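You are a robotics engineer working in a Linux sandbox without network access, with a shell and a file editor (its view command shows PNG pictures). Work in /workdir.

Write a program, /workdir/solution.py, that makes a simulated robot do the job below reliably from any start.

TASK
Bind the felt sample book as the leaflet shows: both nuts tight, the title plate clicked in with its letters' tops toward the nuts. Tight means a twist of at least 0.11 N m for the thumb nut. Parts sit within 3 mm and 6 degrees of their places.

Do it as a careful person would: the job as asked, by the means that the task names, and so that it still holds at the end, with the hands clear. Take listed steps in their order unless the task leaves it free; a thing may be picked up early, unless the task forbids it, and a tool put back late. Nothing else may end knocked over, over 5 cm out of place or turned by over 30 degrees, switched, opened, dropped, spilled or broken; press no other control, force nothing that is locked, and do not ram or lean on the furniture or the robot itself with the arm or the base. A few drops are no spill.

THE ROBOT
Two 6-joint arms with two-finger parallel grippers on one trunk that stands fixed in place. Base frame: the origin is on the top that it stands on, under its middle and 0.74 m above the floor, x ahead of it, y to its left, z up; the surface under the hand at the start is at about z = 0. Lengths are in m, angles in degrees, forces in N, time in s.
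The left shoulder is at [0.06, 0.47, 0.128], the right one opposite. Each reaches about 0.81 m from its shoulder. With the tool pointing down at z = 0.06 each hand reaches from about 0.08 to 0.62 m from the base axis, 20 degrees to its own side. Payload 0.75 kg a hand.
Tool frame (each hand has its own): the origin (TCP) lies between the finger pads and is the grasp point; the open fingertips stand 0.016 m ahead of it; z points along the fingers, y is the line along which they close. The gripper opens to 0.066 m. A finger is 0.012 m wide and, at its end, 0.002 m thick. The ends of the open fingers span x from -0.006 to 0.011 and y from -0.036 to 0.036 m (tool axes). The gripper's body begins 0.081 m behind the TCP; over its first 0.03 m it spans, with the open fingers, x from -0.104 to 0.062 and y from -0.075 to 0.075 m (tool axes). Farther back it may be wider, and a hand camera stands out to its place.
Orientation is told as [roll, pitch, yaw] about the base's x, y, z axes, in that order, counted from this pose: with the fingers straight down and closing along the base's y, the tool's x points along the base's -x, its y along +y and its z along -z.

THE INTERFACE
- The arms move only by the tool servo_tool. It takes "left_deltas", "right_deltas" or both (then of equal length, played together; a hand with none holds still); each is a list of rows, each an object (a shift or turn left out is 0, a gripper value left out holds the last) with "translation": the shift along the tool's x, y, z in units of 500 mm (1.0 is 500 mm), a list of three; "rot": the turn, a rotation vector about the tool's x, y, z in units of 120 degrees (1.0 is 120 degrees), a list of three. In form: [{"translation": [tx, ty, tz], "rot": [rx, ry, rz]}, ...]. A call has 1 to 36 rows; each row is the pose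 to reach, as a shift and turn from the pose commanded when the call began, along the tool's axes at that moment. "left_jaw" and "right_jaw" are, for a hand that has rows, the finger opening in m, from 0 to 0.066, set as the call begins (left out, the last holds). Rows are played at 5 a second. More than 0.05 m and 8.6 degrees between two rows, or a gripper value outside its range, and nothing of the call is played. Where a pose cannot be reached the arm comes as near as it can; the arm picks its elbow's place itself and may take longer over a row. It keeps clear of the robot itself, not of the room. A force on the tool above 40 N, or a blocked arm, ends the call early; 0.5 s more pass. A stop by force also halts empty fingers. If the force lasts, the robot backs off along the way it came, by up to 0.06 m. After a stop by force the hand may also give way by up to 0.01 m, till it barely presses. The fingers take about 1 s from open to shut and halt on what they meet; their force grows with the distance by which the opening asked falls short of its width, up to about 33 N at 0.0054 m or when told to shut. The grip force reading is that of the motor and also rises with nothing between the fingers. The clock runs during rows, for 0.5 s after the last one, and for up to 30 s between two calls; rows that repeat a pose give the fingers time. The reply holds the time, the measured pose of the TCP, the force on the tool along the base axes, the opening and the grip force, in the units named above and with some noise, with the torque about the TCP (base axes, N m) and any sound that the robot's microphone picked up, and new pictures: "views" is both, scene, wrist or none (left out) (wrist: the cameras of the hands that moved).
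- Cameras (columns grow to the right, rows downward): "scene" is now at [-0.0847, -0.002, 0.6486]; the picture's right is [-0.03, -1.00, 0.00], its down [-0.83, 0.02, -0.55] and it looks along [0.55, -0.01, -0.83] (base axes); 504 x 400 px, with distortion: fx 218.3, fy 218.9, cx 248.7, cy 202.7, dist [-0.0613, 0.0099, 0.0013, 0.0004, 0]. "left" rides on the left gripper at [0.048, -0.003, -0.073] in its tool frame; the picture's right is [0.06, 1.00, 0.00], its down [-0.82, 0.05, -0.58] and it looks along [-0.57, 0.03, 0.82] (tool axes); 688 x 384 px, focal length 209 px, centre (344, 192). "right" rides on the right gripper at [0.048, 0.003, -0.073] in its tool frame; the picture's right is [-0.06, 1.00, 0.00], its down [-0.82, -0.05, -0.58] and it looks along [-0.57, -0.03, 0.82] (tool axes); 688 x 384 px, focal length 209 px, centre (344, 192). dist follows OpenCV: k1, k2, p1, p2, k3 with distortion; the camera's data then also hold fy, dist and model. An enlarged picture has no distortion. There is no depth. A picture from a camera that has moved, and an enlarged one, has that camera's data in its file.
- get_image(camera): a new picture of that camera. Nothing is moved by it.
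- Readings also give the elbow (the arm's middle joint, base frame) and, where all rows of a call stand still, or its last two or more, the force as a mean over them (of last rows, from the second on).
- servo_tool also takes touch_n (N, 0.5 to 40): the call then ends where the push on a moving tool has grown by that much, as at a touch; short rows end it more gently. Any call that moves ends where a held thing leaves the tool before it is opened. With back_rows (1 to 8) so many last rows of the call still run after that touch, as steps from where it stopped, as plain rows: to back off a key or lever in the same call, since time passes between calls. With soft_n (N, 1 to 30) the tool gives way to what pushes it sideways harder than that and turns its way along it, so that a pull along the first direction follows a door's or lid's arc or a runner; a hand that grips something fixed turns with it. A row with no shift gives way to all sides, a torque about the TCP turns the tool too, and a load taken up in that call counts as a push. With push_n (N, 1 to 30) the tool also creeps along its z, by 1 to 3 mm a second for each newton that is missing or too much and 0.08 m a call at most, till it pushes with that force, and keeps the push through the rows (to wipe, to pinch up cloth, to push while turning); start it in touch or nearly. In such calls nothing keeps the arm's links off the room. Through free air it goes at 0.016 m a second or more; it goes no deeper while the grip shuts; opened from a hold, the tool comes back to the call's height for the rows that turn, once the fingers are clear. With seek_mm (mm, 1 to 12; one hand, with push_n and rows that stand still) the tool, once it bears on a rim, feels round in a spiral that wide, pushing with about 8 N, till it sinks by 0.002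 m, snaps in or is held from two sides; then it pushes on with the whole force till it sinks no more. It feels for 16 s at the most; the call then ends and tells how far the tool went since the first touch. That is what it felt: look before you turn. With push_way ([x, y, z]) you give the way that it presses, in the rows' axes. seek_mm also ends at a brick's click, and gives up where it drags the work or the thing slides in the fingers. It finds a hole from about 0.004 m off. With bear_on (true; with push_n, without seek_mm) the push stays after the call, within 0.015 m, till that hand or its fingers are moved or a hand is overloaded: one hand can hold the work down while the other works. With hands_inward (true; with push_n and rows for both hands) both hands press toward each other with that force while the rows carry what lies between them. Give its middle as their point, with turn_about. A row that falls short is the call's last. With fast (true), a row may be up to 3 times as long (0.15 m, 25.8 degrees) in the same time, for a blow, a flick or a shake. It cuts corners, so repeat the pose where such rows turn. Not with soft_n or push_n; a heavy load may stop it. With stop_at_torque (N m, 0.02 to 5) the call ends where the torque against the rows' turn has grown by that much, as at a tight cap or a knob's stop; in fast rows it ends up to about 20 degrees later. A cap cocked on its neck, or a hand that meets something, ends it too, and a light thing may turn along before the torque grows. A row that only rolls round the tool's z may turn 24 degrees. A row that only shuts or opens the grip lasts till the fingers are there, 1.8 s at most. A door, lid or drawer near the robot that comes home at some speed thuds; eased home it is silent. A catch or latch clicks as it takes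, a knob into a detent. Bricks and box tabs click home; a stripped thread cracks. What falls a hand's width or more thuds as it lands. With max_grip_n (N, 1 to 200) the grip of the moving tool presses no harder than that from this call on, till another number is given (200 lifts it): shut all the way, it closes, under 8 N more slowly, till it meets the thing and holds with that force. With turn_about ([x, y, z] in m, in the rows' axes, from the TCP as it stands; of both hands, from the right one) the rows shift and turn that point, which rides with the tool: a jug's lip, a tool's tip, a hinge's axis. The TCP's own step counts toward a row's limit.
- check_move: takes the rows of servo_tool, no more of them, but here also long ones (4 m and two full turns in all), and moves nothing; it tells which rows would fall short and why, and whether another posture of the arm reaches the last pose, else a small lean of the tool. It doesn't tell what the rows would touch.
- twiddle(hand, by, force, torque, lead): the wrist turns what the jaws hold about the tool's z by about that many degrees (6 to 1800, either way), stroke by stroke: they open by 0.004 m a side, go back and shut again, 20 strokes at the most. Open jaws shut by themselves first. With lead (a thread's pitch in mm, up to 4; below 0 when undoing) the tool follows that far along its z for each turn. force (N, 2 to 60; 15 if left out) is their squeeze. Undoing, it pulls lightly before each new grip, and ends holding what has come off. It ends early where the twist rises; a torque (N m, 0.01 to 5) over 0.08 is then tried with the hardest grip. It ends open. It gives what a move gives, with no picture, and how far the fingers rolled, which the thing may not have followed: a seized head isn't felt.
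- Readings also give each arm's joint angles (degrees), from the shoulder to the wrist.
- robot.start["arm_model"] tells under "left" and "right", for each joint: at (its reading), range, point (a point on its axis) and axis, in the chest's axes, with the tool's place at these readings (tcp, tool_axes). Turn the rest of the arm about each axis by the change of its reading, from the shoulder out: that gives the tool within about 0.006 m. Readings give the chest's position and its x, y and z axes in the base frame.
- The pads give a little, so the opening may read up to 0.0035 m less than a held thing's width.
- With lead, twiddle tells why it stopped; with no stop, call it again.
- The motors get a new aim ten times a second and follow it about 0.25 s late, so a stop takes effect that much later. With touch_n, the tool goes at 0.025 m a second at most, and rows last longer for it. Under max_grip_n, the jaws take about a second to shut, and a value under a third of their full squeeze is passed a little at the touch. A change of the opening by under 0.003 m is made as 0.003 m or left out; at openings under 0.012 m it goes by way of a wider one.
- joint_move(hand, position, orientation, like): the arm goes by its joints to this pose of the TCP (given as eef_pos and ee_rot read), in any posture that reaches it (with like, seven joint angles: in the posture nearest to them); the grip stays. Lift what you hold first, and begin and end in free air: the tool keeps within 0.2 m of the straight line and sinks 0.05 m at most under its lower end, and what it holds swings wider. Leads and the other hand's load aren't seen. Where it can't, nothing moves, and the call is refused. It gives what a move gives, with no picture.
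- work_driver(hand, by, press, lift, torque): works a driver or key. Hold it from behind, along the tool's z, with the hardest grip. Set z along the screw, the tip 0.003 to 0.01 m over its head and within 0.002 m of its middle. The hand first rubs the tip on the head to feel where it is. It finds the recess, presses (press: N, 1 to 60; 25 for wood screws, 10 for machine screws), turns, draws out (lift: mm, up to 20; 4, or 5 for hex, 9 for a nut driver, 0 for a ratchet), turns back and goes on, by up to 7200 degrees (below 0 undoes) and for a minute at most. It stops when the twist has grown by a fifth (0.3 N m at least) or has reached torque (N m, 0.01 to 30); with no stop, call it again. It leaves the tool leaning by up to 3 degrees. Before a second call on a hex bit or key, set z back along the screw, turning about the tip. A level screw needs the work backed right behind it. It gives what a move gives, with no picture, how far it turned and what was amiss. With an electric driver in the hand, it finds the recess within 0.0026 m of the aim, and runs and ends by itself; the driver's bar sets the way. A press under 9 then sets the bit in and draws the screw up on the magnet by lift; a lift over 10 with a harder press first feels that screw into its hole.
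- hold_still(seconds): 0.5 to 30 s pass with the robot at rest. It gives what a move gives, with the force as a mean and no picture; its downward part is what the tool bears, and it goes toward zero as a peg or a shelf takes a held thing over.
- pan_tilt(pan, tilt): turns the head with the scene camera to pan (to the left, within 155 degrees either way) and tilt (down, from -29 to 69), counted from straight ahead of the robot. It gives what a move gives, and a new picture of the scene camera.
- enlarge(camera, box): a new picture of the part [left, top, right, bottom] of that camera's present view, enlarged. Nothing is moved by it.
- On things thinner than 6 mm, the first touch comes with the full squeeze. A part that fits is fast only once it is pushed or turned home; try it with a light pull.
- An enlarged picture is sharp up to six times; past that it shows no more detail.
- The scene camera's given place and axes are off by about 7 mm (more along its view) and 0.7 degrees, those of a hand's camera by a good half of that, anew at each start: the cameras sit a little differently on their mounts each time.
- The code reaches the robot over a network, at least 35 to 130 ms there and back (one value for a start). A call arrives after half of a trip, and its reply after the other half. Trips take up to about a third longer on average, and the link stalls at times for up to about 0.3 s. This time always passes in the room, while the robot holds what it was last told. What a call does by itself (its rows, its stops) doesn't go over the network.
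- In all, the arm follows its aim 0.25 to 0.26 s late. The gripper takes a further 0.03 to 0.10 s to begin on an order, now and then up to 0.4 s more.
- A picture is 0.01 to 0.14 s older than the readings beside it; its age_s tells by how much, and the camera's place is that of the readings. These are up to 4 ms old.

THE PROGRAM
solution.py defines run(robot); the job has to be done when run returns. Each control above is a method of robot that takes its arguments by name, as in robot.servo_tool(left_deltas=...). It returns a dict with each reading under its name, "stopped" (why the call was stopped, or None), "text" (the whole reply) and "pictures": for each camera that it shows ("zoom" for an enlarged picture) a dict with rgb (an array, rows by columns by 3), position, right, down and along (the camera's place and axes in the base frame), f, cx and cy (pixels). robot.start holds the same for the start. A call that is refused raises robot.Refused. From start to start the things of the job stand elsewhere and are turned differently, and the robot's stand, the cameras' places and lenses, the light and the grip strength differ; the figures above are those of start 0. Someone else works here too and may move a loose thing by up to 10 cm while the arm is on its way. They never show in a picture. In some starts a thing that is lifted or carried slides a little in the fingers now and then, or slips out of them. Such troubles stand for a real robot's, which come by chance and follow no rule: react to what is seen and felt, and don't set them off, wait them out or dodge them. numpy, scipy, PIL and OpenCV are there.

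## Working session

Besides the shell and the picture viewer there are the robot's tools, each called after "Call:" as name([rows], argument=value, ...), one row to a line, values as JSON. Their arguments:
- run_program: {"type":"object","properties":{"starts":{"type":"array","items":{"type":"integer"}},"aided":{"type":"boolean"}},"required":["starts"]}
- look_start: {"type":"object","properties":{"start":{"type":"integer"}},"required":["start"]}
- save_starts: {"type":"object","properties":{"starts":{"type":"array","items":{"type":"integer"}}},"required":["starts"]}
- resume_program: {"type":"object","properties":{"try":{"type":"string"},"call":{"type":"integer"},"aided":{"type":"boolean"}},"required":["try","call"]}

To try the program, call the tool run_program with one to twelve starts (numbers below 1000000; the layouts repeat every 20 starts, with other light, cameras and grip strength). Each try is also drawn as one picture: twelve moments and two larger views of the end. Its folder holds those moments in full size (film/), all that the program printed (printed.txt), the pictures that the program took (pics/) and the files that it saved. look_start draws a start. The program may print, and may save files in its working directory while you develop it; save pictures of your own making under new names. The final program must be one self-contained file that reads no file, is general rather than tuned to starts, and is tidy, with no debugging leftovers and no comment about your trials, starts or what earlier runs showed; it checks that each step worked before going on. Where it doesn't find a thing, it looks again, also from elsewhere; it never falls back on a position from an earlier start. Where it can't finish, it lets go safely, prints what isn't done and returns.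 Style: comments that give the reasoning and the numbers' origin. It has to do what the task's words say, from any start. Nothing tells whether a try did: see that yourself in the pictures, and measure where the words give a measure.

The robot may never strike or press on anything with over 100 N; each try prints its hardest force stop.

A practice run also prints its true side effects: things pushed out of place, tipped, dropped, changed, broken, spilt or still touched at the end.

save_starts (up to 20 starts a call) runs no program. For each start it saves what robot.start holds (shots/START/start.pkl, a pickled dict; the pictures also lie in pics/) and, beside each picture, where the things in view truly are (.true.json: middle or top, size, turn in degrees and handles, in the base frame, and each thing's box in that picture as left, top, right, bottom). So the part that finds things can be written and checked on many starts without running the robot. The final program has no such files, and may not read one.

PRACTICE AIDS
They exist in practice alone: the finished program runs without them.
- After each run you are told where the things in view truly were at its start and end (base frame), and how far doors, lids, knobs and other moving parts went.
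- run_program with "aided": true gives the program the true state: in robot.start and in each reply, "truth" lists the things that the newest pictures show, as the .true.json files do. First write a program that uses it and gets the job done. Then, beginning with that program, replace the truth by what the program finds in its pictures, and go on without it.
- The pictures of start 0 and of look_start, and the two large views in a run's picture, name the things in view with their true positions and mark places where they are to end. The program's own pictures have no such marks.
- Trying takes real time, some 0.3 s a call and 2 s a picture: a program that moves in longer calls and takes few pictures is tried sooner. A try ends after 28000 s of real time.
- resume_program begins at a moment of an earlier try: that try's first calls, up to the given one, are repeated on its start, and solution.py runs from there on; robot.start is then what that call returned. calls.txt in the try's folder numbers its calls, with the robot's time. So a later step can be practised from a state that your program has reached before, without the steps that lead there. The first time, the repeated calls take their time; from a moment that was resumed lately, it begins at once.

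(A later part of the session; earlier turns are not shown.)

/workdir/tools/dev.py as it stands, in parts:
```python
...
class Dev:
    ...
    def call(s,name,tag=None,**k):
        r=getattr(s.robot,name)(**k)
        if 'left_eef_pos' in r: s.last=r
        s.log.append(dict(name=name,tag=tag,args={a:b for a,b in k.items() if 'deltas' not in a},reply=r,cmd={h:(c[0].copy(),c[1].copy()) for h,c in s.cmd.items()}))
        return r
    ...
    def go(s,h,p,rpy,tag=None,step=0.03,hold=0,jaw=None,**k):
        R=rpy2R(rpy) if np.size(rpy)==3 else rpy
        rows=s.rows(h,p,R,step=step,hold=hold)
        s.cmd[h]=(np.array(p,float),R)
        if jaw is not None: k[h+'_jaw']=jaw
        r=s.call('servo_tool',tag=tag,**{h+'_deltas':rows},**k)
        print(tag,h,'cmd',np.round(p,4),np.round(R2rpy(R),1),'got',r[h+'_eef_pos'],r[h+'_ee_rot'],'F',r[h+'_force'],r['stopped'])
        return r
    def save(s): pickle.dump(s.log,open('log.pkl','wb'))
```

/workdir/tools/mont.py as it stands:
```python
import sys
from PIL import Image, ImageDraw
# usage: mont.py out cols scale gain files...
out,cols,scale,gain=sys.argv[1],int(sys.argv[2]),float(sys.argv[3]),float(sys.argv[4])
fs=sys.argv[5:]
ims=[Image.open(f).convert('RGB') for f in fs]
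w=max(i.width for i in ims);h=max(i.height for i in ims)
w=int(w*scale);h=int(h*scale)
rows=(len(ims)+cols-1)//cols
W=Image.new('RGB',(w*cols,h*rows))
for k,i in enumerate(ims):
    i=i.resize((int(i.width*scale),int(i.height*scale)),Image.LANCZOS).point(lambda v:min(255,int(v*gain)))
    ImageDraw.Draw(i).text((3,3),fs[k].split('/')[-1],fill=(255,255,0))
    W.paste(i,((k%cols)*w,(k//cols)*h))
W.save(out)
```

View /workdir/pics/m.png

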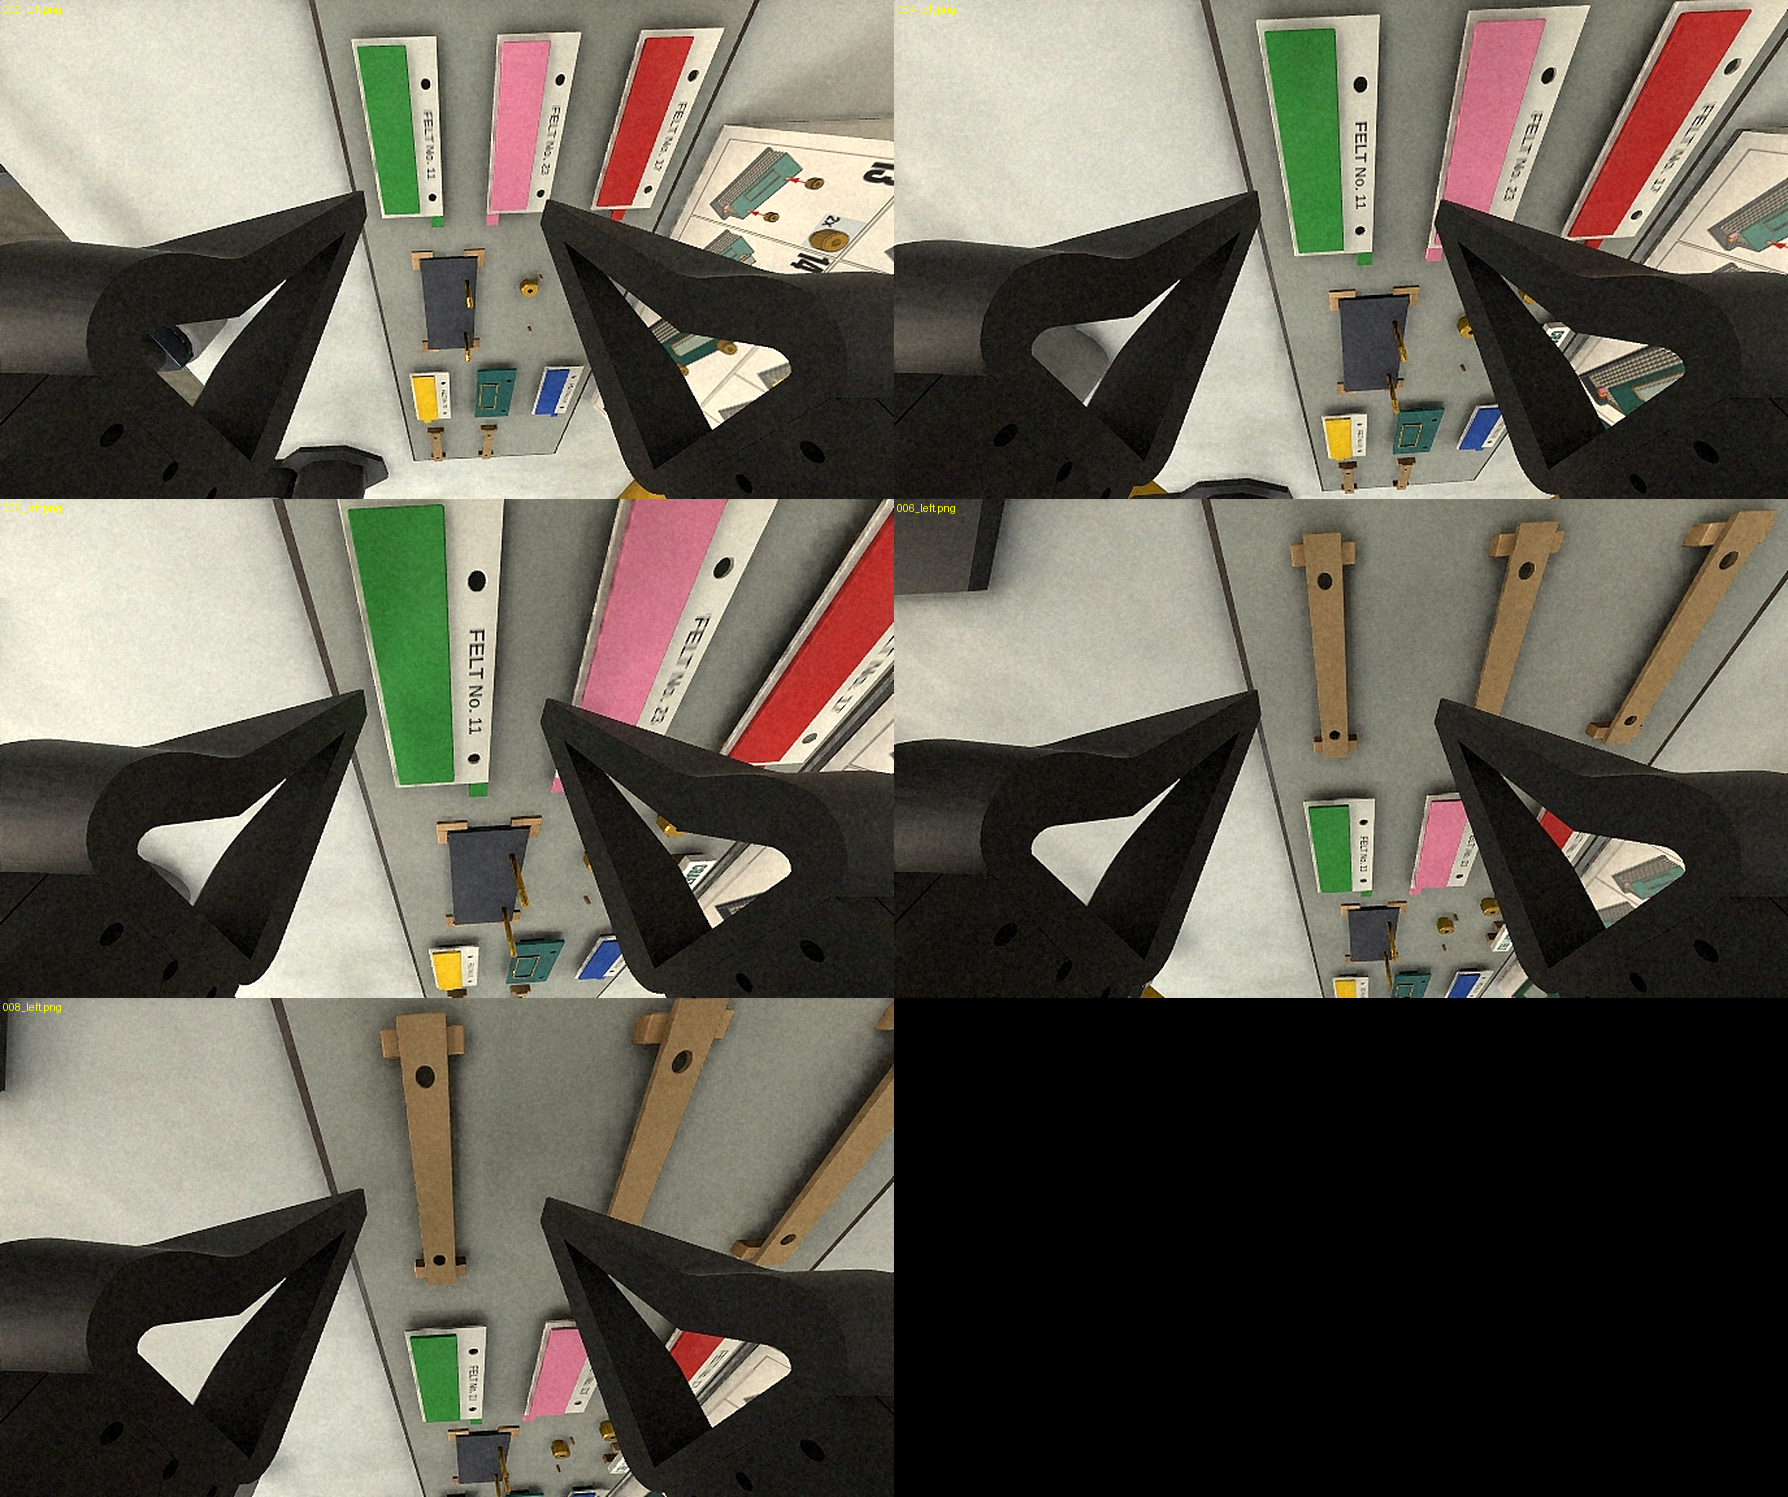

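```bash
cd /workdir; P=runs/004_start0/pics; python3 tools/mont.py pics/m.png 2 1.3 1.7 $P/009_left.png $P/010_left.png $P/012_left.png $P/013_zoom.png $P/014_left.png $P/016_zoom.png $P/017_left.png $P/019_left.png $P/024_right.png $P/026_right.png
```

```text
(no output)
```

View /workdir/pics/m.png

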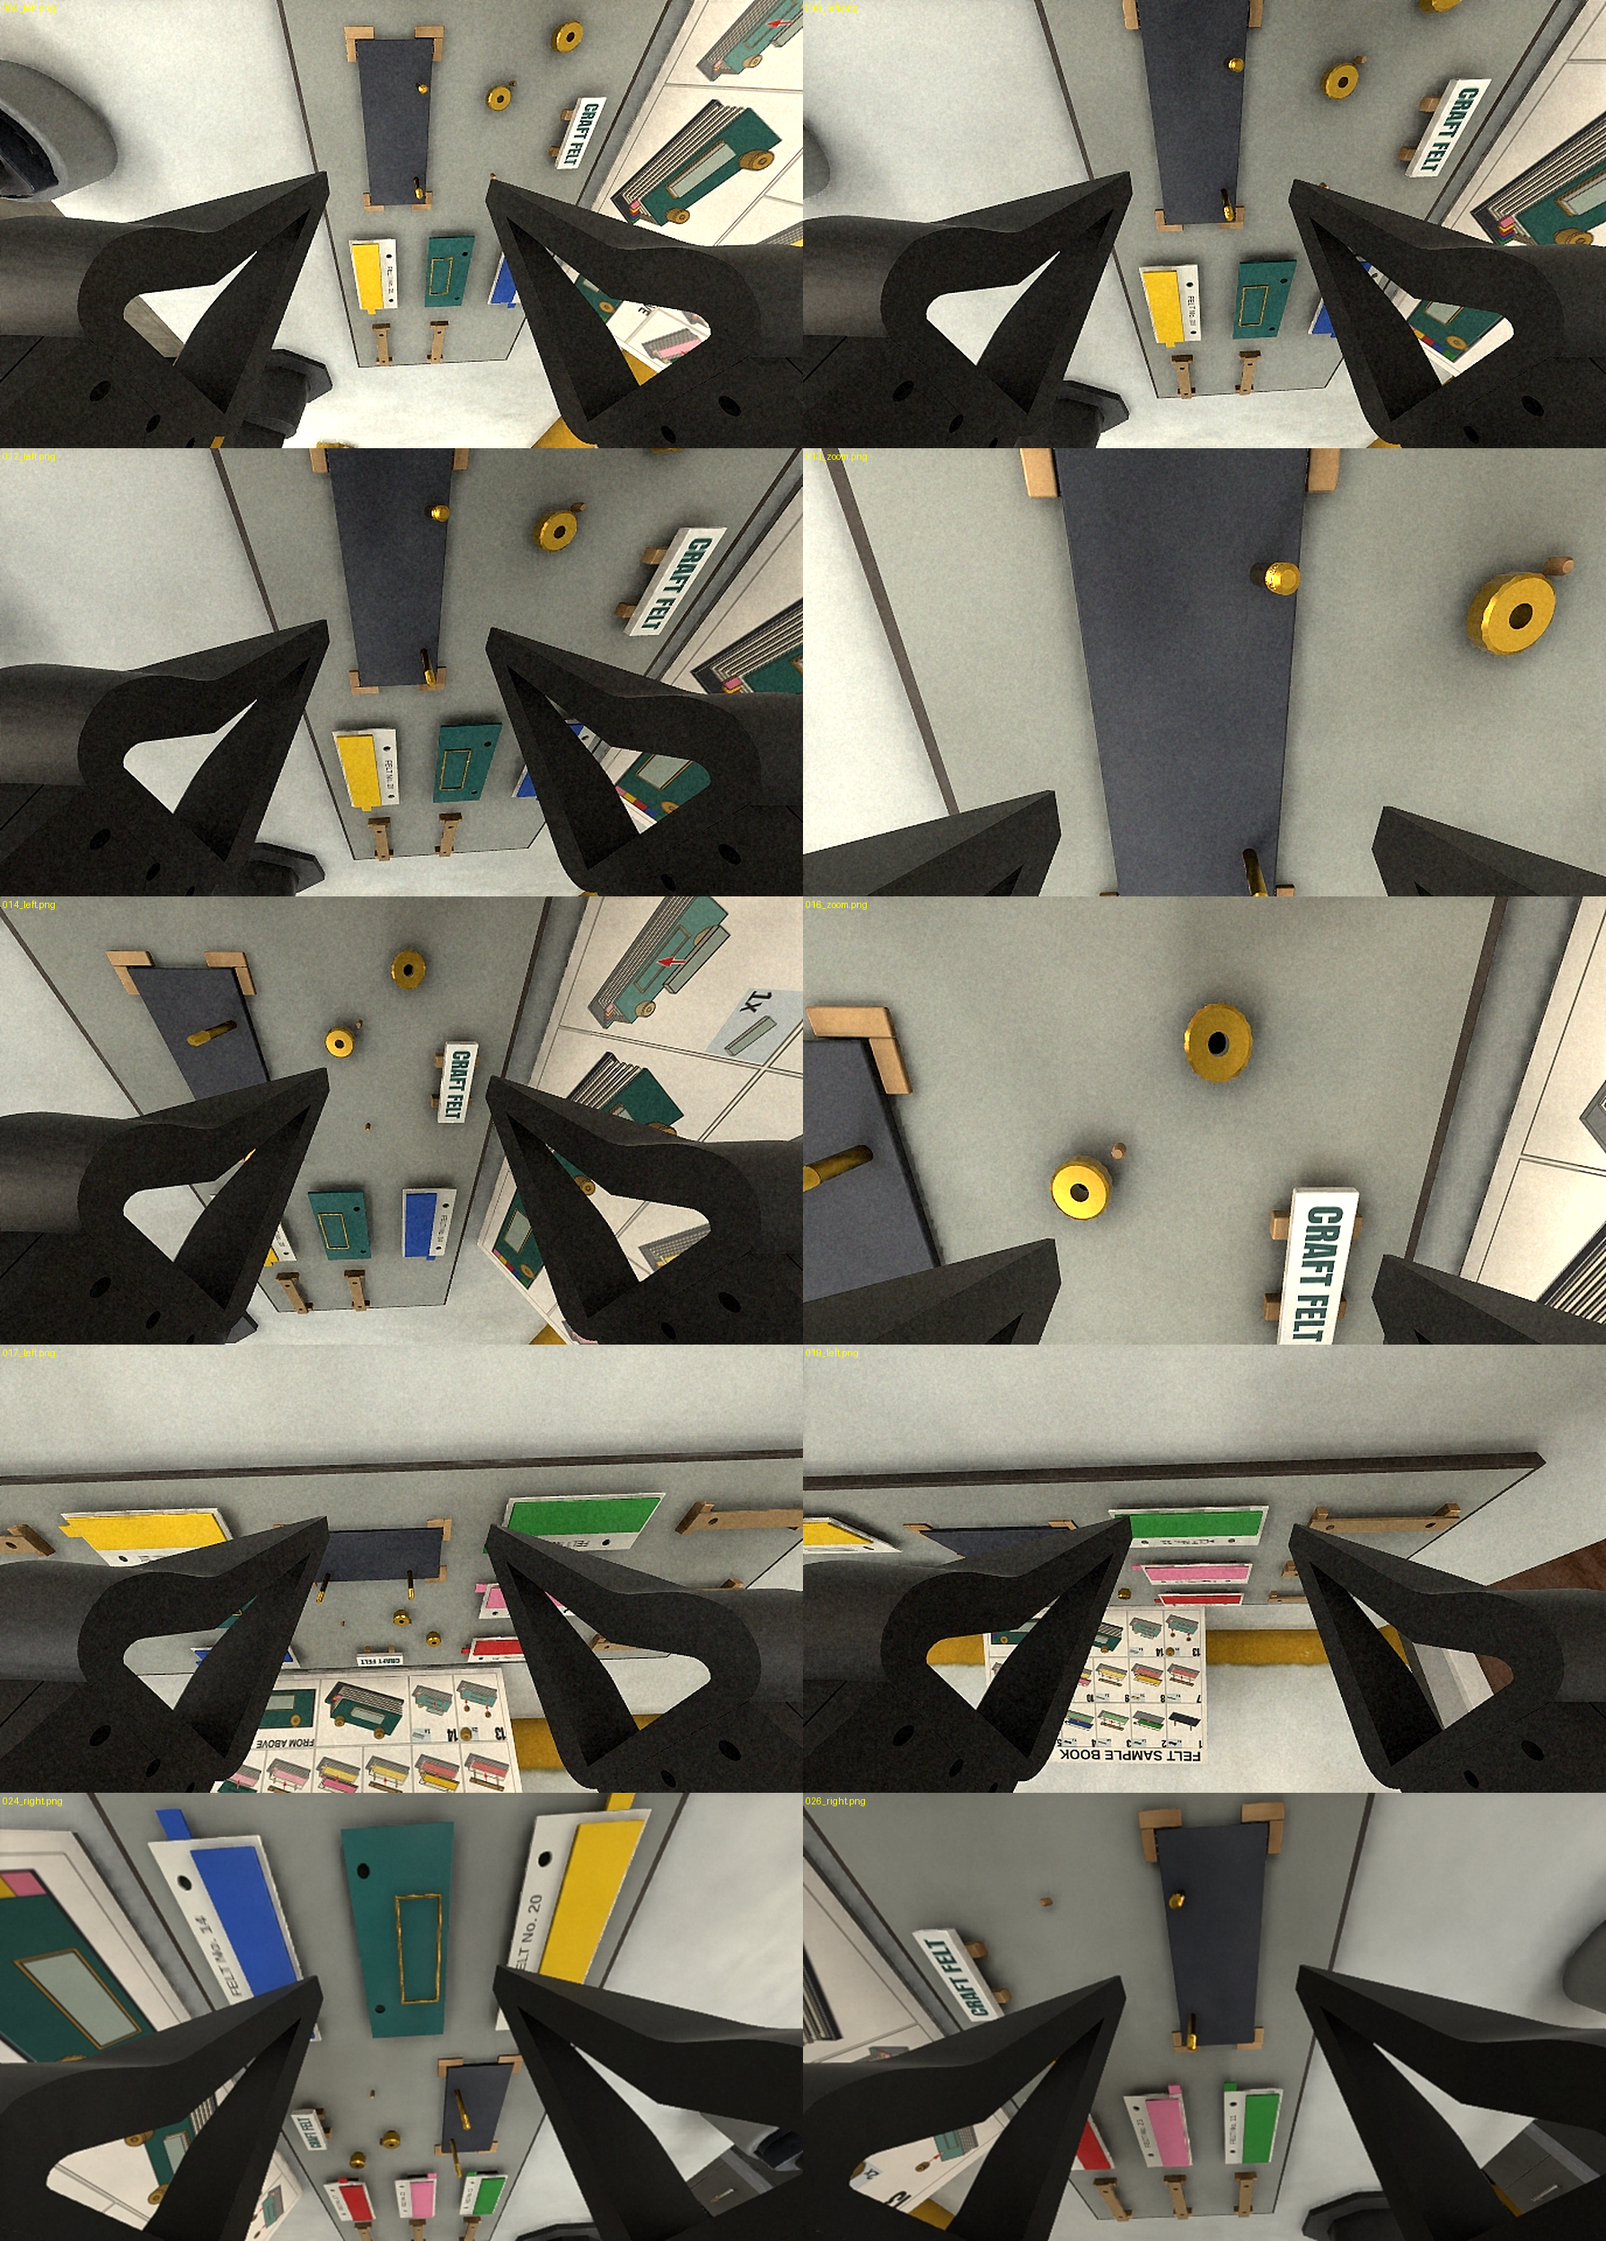

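```bash
cd /workdir; python3 -c "
import json
for s in (4,9,10):
    d=json.load(open(f'shots/{s}/pics/000_scene.true.json'))
    print([t for t in d['things'] if 'nut' in t['name']])
"
cat tools/dev.py > solution.py; cat >> solution.py <<'EOF'
def run(robot):
    d=Dev(robot)
    d.go('right',[0.30,-0.30,0.22],[0,0,90])
    d.go('left',[0.30,0.30,0.22],[0,0,-90])
    r=d.call('pan_tilt',pan=0,tilt=50)
    p=r['pictures']['scene']
    def proj(P):
        d=np.array(P)-p['position']
        return p['cx']+p['f']*d@p['right']/(d@p['along']),p['cy']+p['f']*d@p['down']/(d@p['along'])
    b=[t for t in r['truth'] if 'board' in t['name']][0]['centre']
    for P,w in (([b[0]+0.1,b[1],0.02],42),([b[0]+0.25,b[1],0.15],80)):
        u,v=proj(P)
        d.call('enlarge',camera="scene",box=[int(b) for b in [u-w,v-w*.8,u+w,v+w*.8]])
    # low side views of nuts and posts
    d.go('left',[b[0]+0.03,b[1]+0.14,0.07],[-30,0,-90],views='wrist',hold=2)
    d.call('enlarge',camera='left',box=[230,90,460,218])
    d.go('left',[b[0]-0.04,b[1]+0.10,0.06],[-35,0,-90],views='wrist',hold=2)
    d.call('enlarge',camera='left',box=[230,90,460,218])
    d.save()
EOF
sed -i 's/\[-30,0,-90\]/Rot.from_euler("x",-30,degrees=True).as_matrix()@rpy2R([0,0,-90])/; s/\[-35,0,-90\]/Rot.from_euler("x",-35,degrees=True).as_matrix()@rpy2R([0,0,-90])/' solution.py
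```

```text
[{'name': 'thumb nut', 'centre': [0.503, 0.069, 0.019], 'size': [0.018, 0.018, 0.013], 'yaw': 41.0, 'tilt': 0, 'foot_top_z': [0.012, 0.025], 'box': [243, 156, 249, 162]}, {'name': 'thumb nut', 'centre': [0.361, 0.05, 0.019], 'size': [0.018, 0.018, 0.013], 'yaw': 50.0, 'tilt': 0, 'foot_top_z': [0.012, 0.025], 'box': [245, 191, 251, 197]}]
[{'name': 'thumb nut', 'centre': [0.5, -0.034, 0.019], 'size': [0.018, 0.018, 0.013], 'yaw': 167.0, 'tilt': 0, 'foot_top_z': [0.012, 0.025]}, {'name': 'thumb nut', 'centre': [0.432, -0.089, 0.019], 'size': [0.018, 0.018, 0.013], 'yaw': -44.0, 'tilt': 0, 'foot_top_z': [0.012, 0.025], 'box': [284, 146, 289, 151]}]
[{'name': 'thumb nut', 'centre': [0.524, -0.004, 0.011], 'size': [0.018, 0.018, 0.013], 'yaw': 2.0, 'tilt': 144, 'foot_top_z': [0.0, 0.021]}, {'name': 'thumb nut', 'centre': [0.397, 0.106, 0.019], 'size': [0.018, 0.018, 0.013], 'yaw': 5.0, 'tilt': 0, 'foot_top_z': [0.012, 0.025]}]
```

Call:
run_program(starts=[10,4,9], aided=true)

```text
start 10: the program ran to its end; ended at 12 s after 9 calls; force stops 0; side effects: none; picture: runs/005_start10/film.png
truly, at the start (base frame, m): green sample leaf middle [0.275, 0.214, 0.022], turned -90.0 degrees; spacer strip middle [0.275, 0.375, 0.022], turned -90.0 degrees; blue sample leaf middle [0.455, -0.136, 0.022], turned -90.0 degrees; spacer strip middle [0.365, 0.375, 0.022], turned -90.0 degrees; red sample leaf middle [0.455, 0.214, 0.022], turned -90.0 degrees; spacer strip middle [0.455, 0.375, 0.022], turned -90.0 degrees; yellow sample leaf middle [0.275, -0.136, 0.022], turned -90.0 degrees; spacer strip middle [0.275, -0.295, 0.022], turned -90.0 degrees; pink sample leaf middle [0.365, 0.214, 0.022], turned -90.0 degrees; spacer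 strip middle [0.365, -0.295, 0.022], turned -90.0 degrees; front cover middle [0.365, -0.131, 0.023], turned -90.0 degrees; thumb nut middle [0.524, -0.004, 0.011], turned 2.0 degrees; thumb nut middle [0.397, 0.106, 0.019], turned 5.0 degrees; title plate middle [0.465, 0.04, 0.023], turned -90.0 degrees; back cover middle [0.305, 0.04, 0.033], turned -90.0 degrees; sample book kit board middle [0.365, 0.04, 0.01], turned -90.0 degrees
truly, at the end (base frame, m): green sample leaf middle [0.275, 0.214, 0.022], turned -90.0 degrees; spacer strip middle [0.275, 0.375, 0.022], turned -90.0 degrees; blue sample leaf middle [0.455, -0.136, 0.022], turned -90.0 degrees; spacer strip middle [0.365, 0.375, 0.022], turned -90.0 degrees; red sample leaf middle [0.455, 0.214, 0.022], turned -90.0 degrees; spacer strip middle [0.455, 0.375, 0.022], turned -90.0 degrees; yellow sample leaf middle [0.275, -0.136, 0.022], turned -90.0 degrees; spacer strip middle [0.275, -0.295, 0.022], turned -90.0 degrees; pink sample leaf middle [0.365, 0.214, 0.022], turned -90.0 degrees; spacer strip middle [0.365, -0.295, 0.022], turned -90.0 degrees; front cover middle [0.365, -0.131, 0.023], turned -90.0 degrees; thumb nut middle [0.397, 0.106, 0.019], turned 5.0 degrees; title plate middle [0.465, 0.04, 0.023], turned -90.0 degrees; back cover middle [0.305, 0.04, 0.033], turned -90.0 degrees; sample book kit board middle [0.365, 0.04, 0.01], turned -90.0 degrees; leaflet middle [0.628, 0.045, 0.133], turned -90.0 degrees
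None right cmd [ 0.3  -0.3   0.22] [ 0.  0. 90.] got [0.3002, -0.3018, 0.2195] [0.3, -0.1, 89.9] F [3.2, 2.7, 2.7] None
None left cmd [0.3  0.3  0.22] [  0.   0. -90.] got [0.3027, 0.2992, 0.2198] [-0.5, 0.1, -89.8] F [3.6, -3.1, 1.8] None
None left cmd [0.395 0.18  0.07 ] [ -0. -30. -90.] got [0.3896, 0.1786, 0.0691] [-0.5, -29.8, -90.0] F [-4.2, 2.7, 1.7] None
None left cmd [0.325 0.14  0.06 ] [ -0. -35. -90.] got [0.3232, 0.1392, 0.0559] [-0.8, -34.7, -89.7] F [4.0, -4.4, -2.6] None

start 4: the program ran to its end; ended at 12 s after 9 calls; force stops 0; side effects: none; picture: runs/005_start4/film.png
truly, at the start (base frame, m): green sample leaf middle [0.275, 0.214, 0.022], turned -90.0 degrees; spacer strip middle [0.275, 0.375, 0.022], turned -90.0 degrees; blue sample leaf middle [0.455, -0.136, 0.022], turned -90.0 degrees; spacer strip middle [0.365, 0.375, 0.022], turned -90.0 degrees; red sample leaf middle [0.455, 0.214, 0.022], turned -90.0 degrees; spacer strip middle [0.455, 0.375, 0.022], turned -90.0 degrees; yellow sample leaf middle [0.275, -0.136, 0.022], turned -90.0 degrees; spacer strip middle [0.275, -0.295, 0.022], turned -90.0 degrees; pink sample leaf middle [0.365, 0.214, 0.022], turned -90.0 degrees; spacer strip middle [0.365, -0.295, 0.022], turned -90.0 degrees; front cover middle [0.365, -0.131, 0.023], turned -90.0 degrees; thumb nut middle [0.503, 0.069, 0.019], turned 41.0 degrees; thumb nut middle [0.361, 0.05, 0.019], turned 50.0 degrees; title plate middle [0.465, 0.04, 0.023], turned -90.0 degrees; back cover middle [0.305, 0.04, 0.033], turned -90.0 degrees; sample book kit board middle [0.365, 0.04, 0.01], turned -90.0 degrees
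truly, at the end (base frame, m): green sample leaf middle [0.275, 0.214, 0.022], turned -90.0 degrees; spacer strip middle [0.275, 0.375, 0.022], turned -90.0 degrees; blue sample leaf middle [0.455, -0.136, 0.022], turned -90.0 degrees; spacer strip middle [0.365, 0.375, 0.022], turned -90.0 degrees; red sample leaf middle [0.455, 0.214, 0.022], turned -90.0 degrees; spacer strip middle [0.455, 0.375, 0.022], turned -90.0 degrees; yellow sample leaf middle [0.275, -0.136, 0.022], turned -90.0 degrees; spacer strip middle [0.275, -0.295, 0.022], turned -90.0 degrees; pink sample leaf middle [0.365, 0.214, 0.022], turned -90.0 degrees; spacer strip middle [0.365, -0.295, 0.022], turned -90.0 degrees; front cover middle [0.365, -0.131, 0.023], turned -90.0 degrees; thumb nut middle [0.503, 0.069, 0.019], turned 41.0 degrees; thumb nut middle [0.361, 0.05, 0.019], turned 50.0 degrees; title plate middle [0.465, 0.04, 0.023], turned -90.0 degrees; back cover middle [0.305, 0.04, 0.033], turned -90.0 degrees; sample book kit board middle [0.365, 0.04, 0.01], turned -90.0 degrees
None right cmd [ 0.3  -0.3   0.22] [ 0.  0. 90.] got [0.3004, -0.3007, 0.2194] [0.5, -0.2, 89.9] F [4.3, 2.6, 1.7] None
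None left cmd [0.3  0.3  0.22] [  0.   0. -90.] got [0.3003, 0.2975, 0.2198] [-0.4, 0.2, -89.8] F [3.4, -3.2, 1.7] None
None left cmd [0.395 0.18  0.07 ] [ -0. -30. -90.] got [0.391, 0.1797, 0.0721] [-0.1, -30.1, -90.1] F [-2.8, 1.7, 1.5] None
None left cmd [0.325 0.14  0.06 ] [ -0. -35. -90.] got [0.3224, 0.1374, 0.058] [-0.6, -34.6, -89.9] F [3.7, -2.2, -3.1] None

start 9: the program ran to its end; ended at 13 s after 9 calls; force stops 0; side effects: none; picture: runs/005_start9/film.png
truly, at the start (base frame, m): green sample leaf middle [0.275, 0.164, 0.022], turned -90.0 degrees; spacer strip middle [0.275, 0.325, 0.022], turned -90.0 degrees; blue sample leaf middle [0.455, -0.186, 0.022], turned -90.0 degrees; spacer strip middle [0.365, 0.325, 0.022], turned -90.0 degrees; red sample leaf middle [0.455, 0.164, 0.022], turned -90.0 degrees; spacer strip middle [0.455, 0.325, 0.022], turned -90.0 degrees; yellow sample leaf middle [0.275, -0.186, 0.022], turned -90.0 degrees; spacer strip middle [0.275, -0.345, 0.022], turned -90.0 degrees; pink sample leaf middle [0.365, 0.164, 0.022], turned -90.0 degrees; spacer strip middle [0.365, -0.345, 0.022], turned -90.0 degrees; front cover middle [0.365, -0.181, 0.023], turned -90.0 degrees; thumb nut middle [0.5, -0.034, 0.019], turned 167.0 degrees; thumb nut middle [0.432, -0.089, 0.019], turned -44.0 degrees; title plate middle [0.465, -0.01, 0.023], turned -90.0 degrees; back cover middle [0.305, -0.01, 0.033], turned -90.0 degrees; sample book kit board middle [0.365, -0.01, 0.01], turned -90.0 degrees
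truly, at the end (base frame, m): green sample leaf middle [0.275, 0.164, 0.022], turned -90.0 degrees; spacer strip middle [0.275, 0.325, 0.022], turned -90.0 degrees; blue sample leaf middle [0.455, -0.186, 0.022], turned -90.0 degrees; spacer strip middle [0.365, 0.325, 0.022], turned -90.0 degrees; red sample leaf middle [0.455, 0.164, 0.022], turned -90.0 degrees; spacer strip middle [0.455, 0.325, 0.022], turned -90.0 degrees; yellow sample leaf middle [0.275, -0.186, 0.022], turned -90.0 degrees; spacer strip middle [0.275, -0.345, 0.022], turned -90.0 degrees; pink sample leaf middle [0.365, 0.164, 0.022], turned -90.0 degrees; spacer strip middle [0.365, -0.345, 0.022], turned -90.0 degrees; front cover middle [0.365, -0.181, 0.023], turned -90.0 degrees; thumb nut middle [0.5, -0.034, 0.019], turned 167.0 degrees; thumb nut middle [0.432, -0.089, 0.019], turned -44.0 degrees; title plate middle [0.465, -0.01, 0.023], turned -90.0 degrees; back cover middle [0.305, -0.01, 0.033], turned -90.0 degrees; sample book kit board middle [0.365, -0.01, 0.01], turned -90.0 degrees
None right cmd [ 0.3  -0.3   0.22] [ 0.  0. 90.] got [0.3013, -0.2984, 0.2192] [0.4, 0.1, 89.9] F [4.2, 3.8, 2.1] None
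None left cmd [0.3  0.3  0.22] [  0.   0. -90.] got [0.3003, 0.298, 0.2187] [-0.2, -0.3, -89.8] F [4.8, -4.4, 2.9] None
None left cmd [0.395 0.13  0.07 ] [ -0. -30. -90.] got [0.3932, 0.1321, 0.0704] [-0.3, -30.1, -89.8] F [-4.4, 4.3, 0.1] None
None left cmd [0.325 0.09  0.06 ] [ -0. -35. -90.] got [0.3248, 0.0882, 0.0537] [-0.6, -34.6, -89.8] F [5.7, -4.9, -1.1] None
```

```bash
cd /workdir; ls runs/005_start10/pics | grep png | tr '\n' ' '; python3 tools/mont.py pics/m.png 3 1.0 1.7 runs/005_start{10,4,9}/pics/*zoom.png;  python3 -c "
import pickle
L=pickle.load(open('runs/005_start10/log.pkl','rb'))
for l in L:
    print([t for t in l['reply'].get('truth',[]) if 'leaflet' in t['name']])
"
```

```text
000_left.png 000_right.png 000_scene.png 004_scene.png 005_zoom.png 006_zoom.png 007_left.png 008_zoom.png 009_left.png 010_zoom.png []
[]
[]
[]
[]
[]
[]
[]
[]
```

View /workdir/pics/m.png

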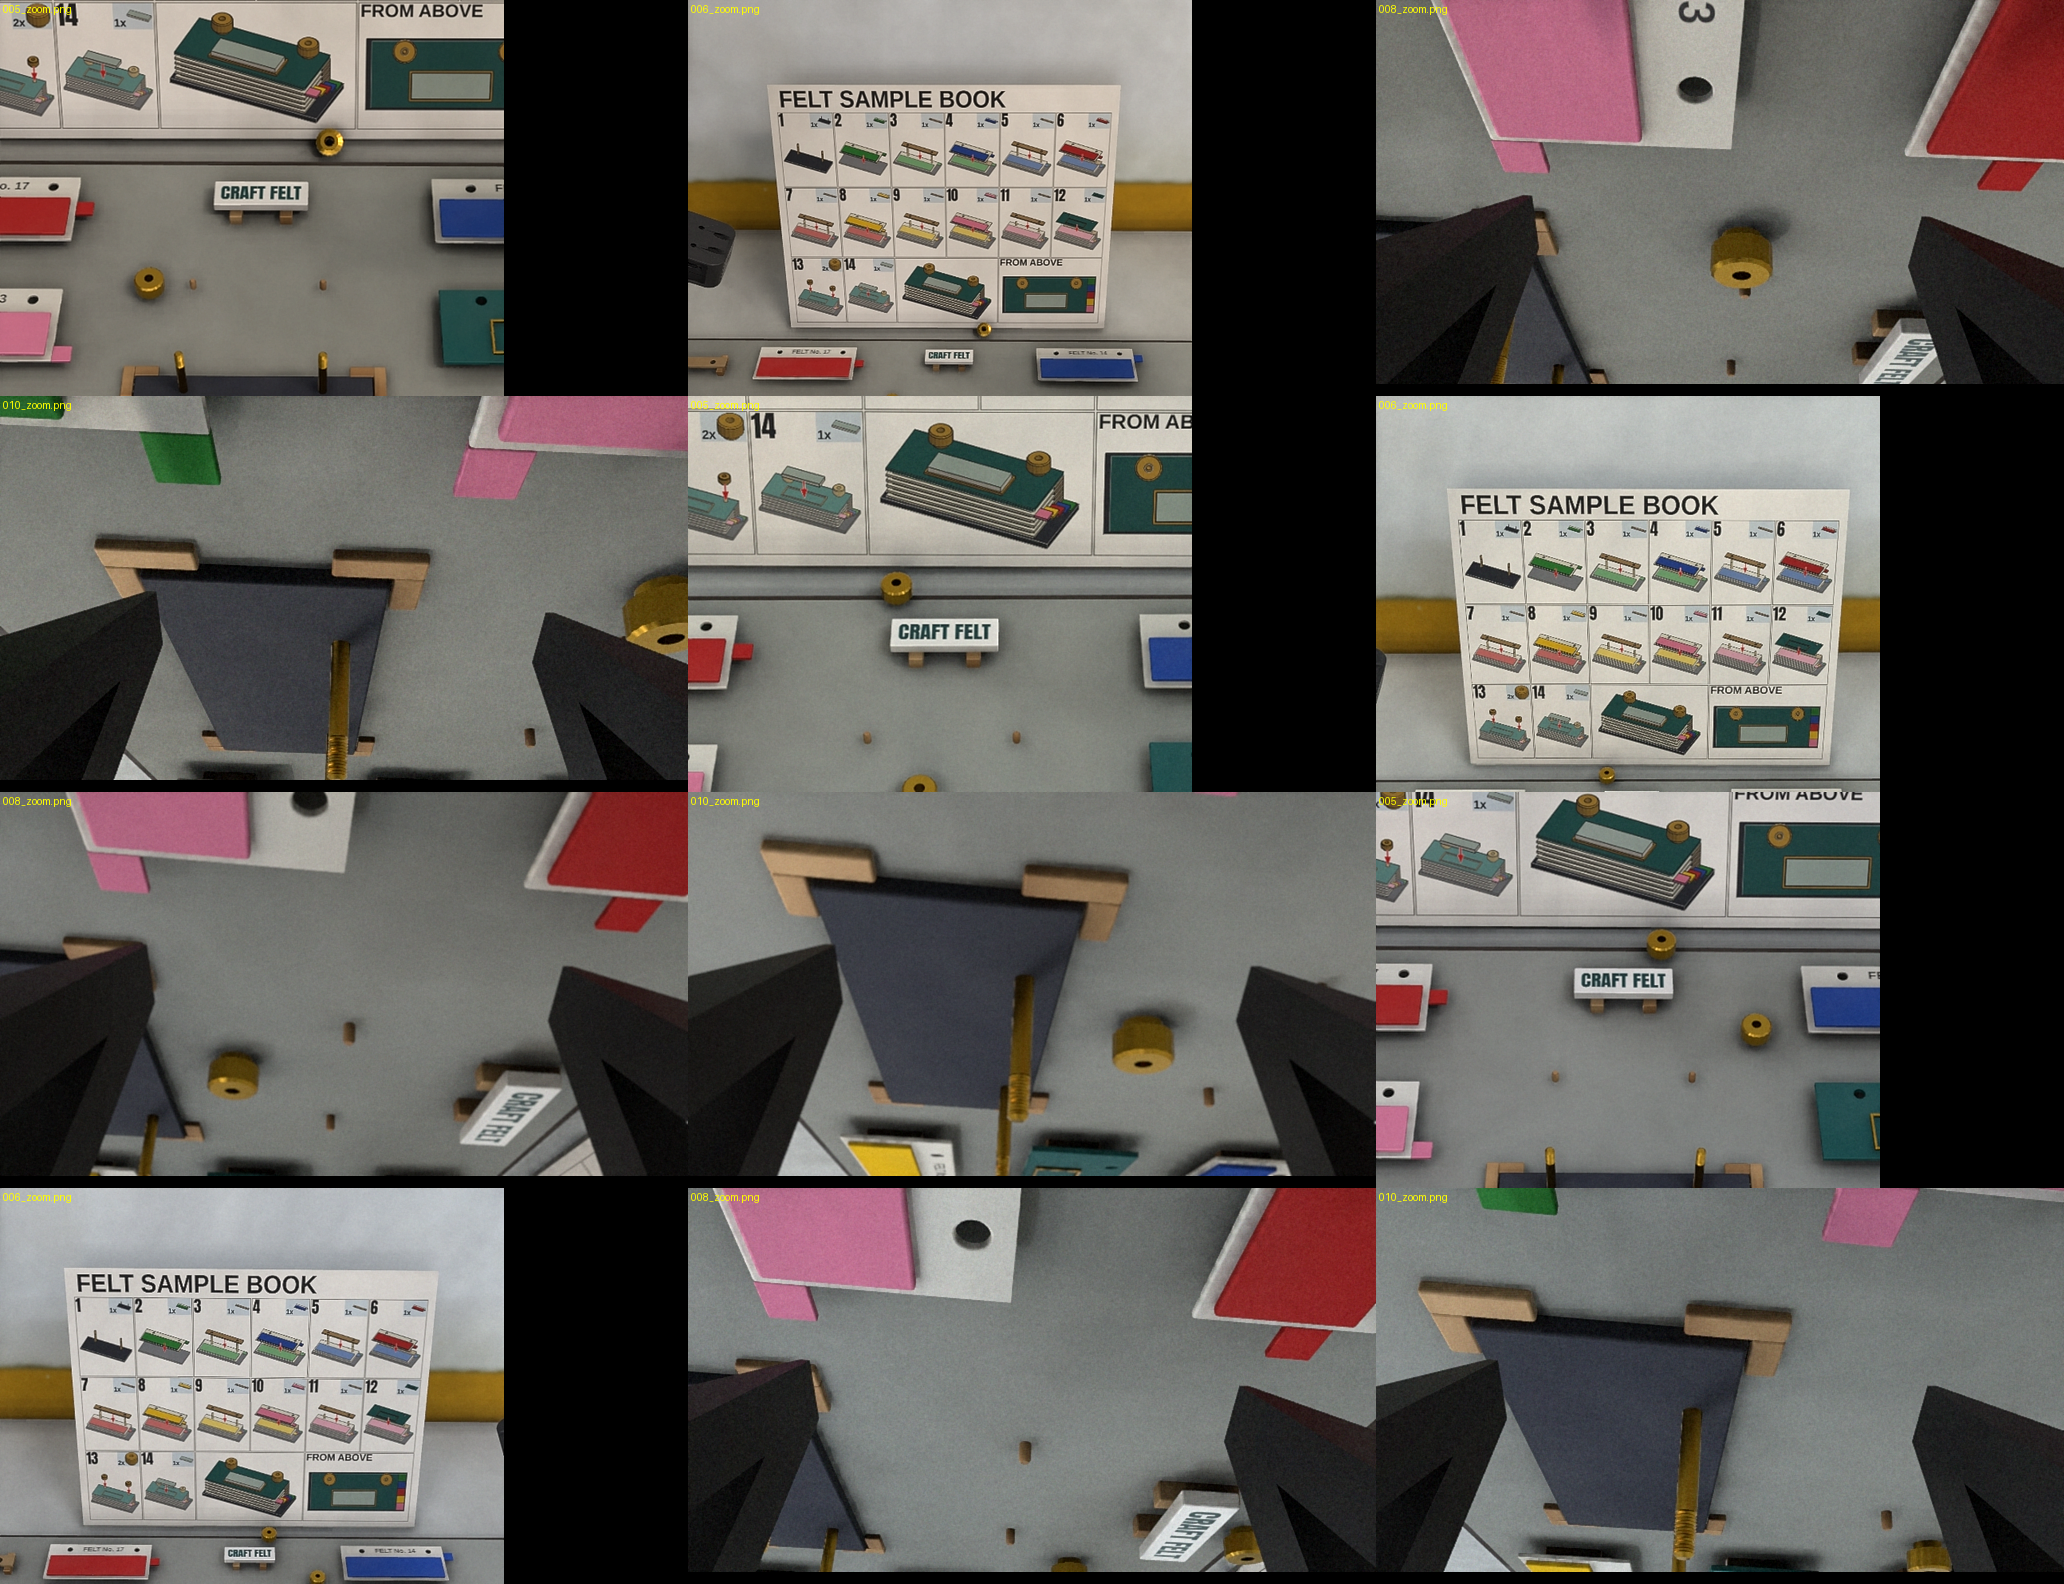

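```bash
cd /workdir; cat > tools/rect.py <<'EOF'
import sys,json,pickle,numpy as np,cv2
def rectify(p,z,x0,x1,y0,y1,s=4000):
    xs=np.arange(x1,x0,-1/s);ys=np.arange(y1,y0,-1/s)
    X,Y=np.meshgrid(xs,ys,indexing='ij')
    d=np.stack([X,Y,np.full_like(X,z)],-1)-p['position']
    w=d@p['along']
    u=p['cx']+p['f']*(d@p['right'])/w; v=p['cy']+p['f']*(d@p['down'])/w
    return cv2.remap(np.ascontiguousarray(p['rgb']),u.astype('f4'),v.astype('f4'),cv2.INTER_CUBIC)
EOF
python3 -c "
import pickle,numpy as np
from PIL import Image
L=pickle.load(open('runs/004_start0/log.pkl','rb'))
for l in L:
    for c,p in l['reply']['pictures'].items():
        print(l['tag'],c,{k:(v if k!='rgb' else (v.shape,v.dtype)) for k,v in p.items()})
    if l['tag']=='b':break
p=[l for l in L if l['tag']=='c'][0]['reply']['pictures']['left']['rgb']
Image.fromarray(p[:240,240:460]).resize((1100,1200),Image.NEAREST).point(lambda v:min(255,v*1.6)).save('pics/m.png')
for n,(x,y) in dict(board=(250,60),card=(365,40),felt=(310,100),table=(100,50),finger=(200,200),back=(375,290),pink=(510,60),red=(650,90),hole=(366,62)).items(): print(n,p[y-1:y+2,x-1:x+2].reshape(-1,3).mean(0).round(),p[y-1:y+2,x-1:x+2].reshape(-1,3).std(0).round())
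"
```

```text
a left {'position': array([0.2988, 0.2139, 0.2301]), 'right': array([ 0.9982,  0.0602, -0.0054]), 'down': array([ 0.0527, -0.823 ,  0.5656]), 'along': array([ 0.0296, -0.5648, -0.8247]), 'f': 208.6, 'cx': 344.0, 'cy': 192.0, 'age_s': 0.029, 'rgb': ((384, 688, 3), dtype('uint8'))}
b left {'position': array([0.2757, 0.2175, 0.1682]), 'right': array([0.9982, 0.0598, 0.0088]), 'down': array([ 0.0435, -0.8121,  0.5819]), 'along': array([ 0.0419, -0.5804, -0.8132]), 'f': 208.6, 'cx': 344.0, 'cy': 192.0, 'age_s': 0.017, 'rgb': ((384, 688, 3), dtype('uint8'))}
board [91. 90. 80.] [3. 3. 2.]
card [127. 124. 111.] [2. 1. 2.]
felt [36. 80. 34.] [2. 2. 2.]
table [136. 133. 124.] [2. 3. 2.]
finger [17. 15. 15.] [2. 3. 3.]
back [38. 40. 40.] [3. 3. 3.]
pink [120.  69.  78.] [1. 2. 2.]
red [108.  29.  27.] [1. 1. 2.]
hole [13. 13. 11.] [2. 2. 2.]
```

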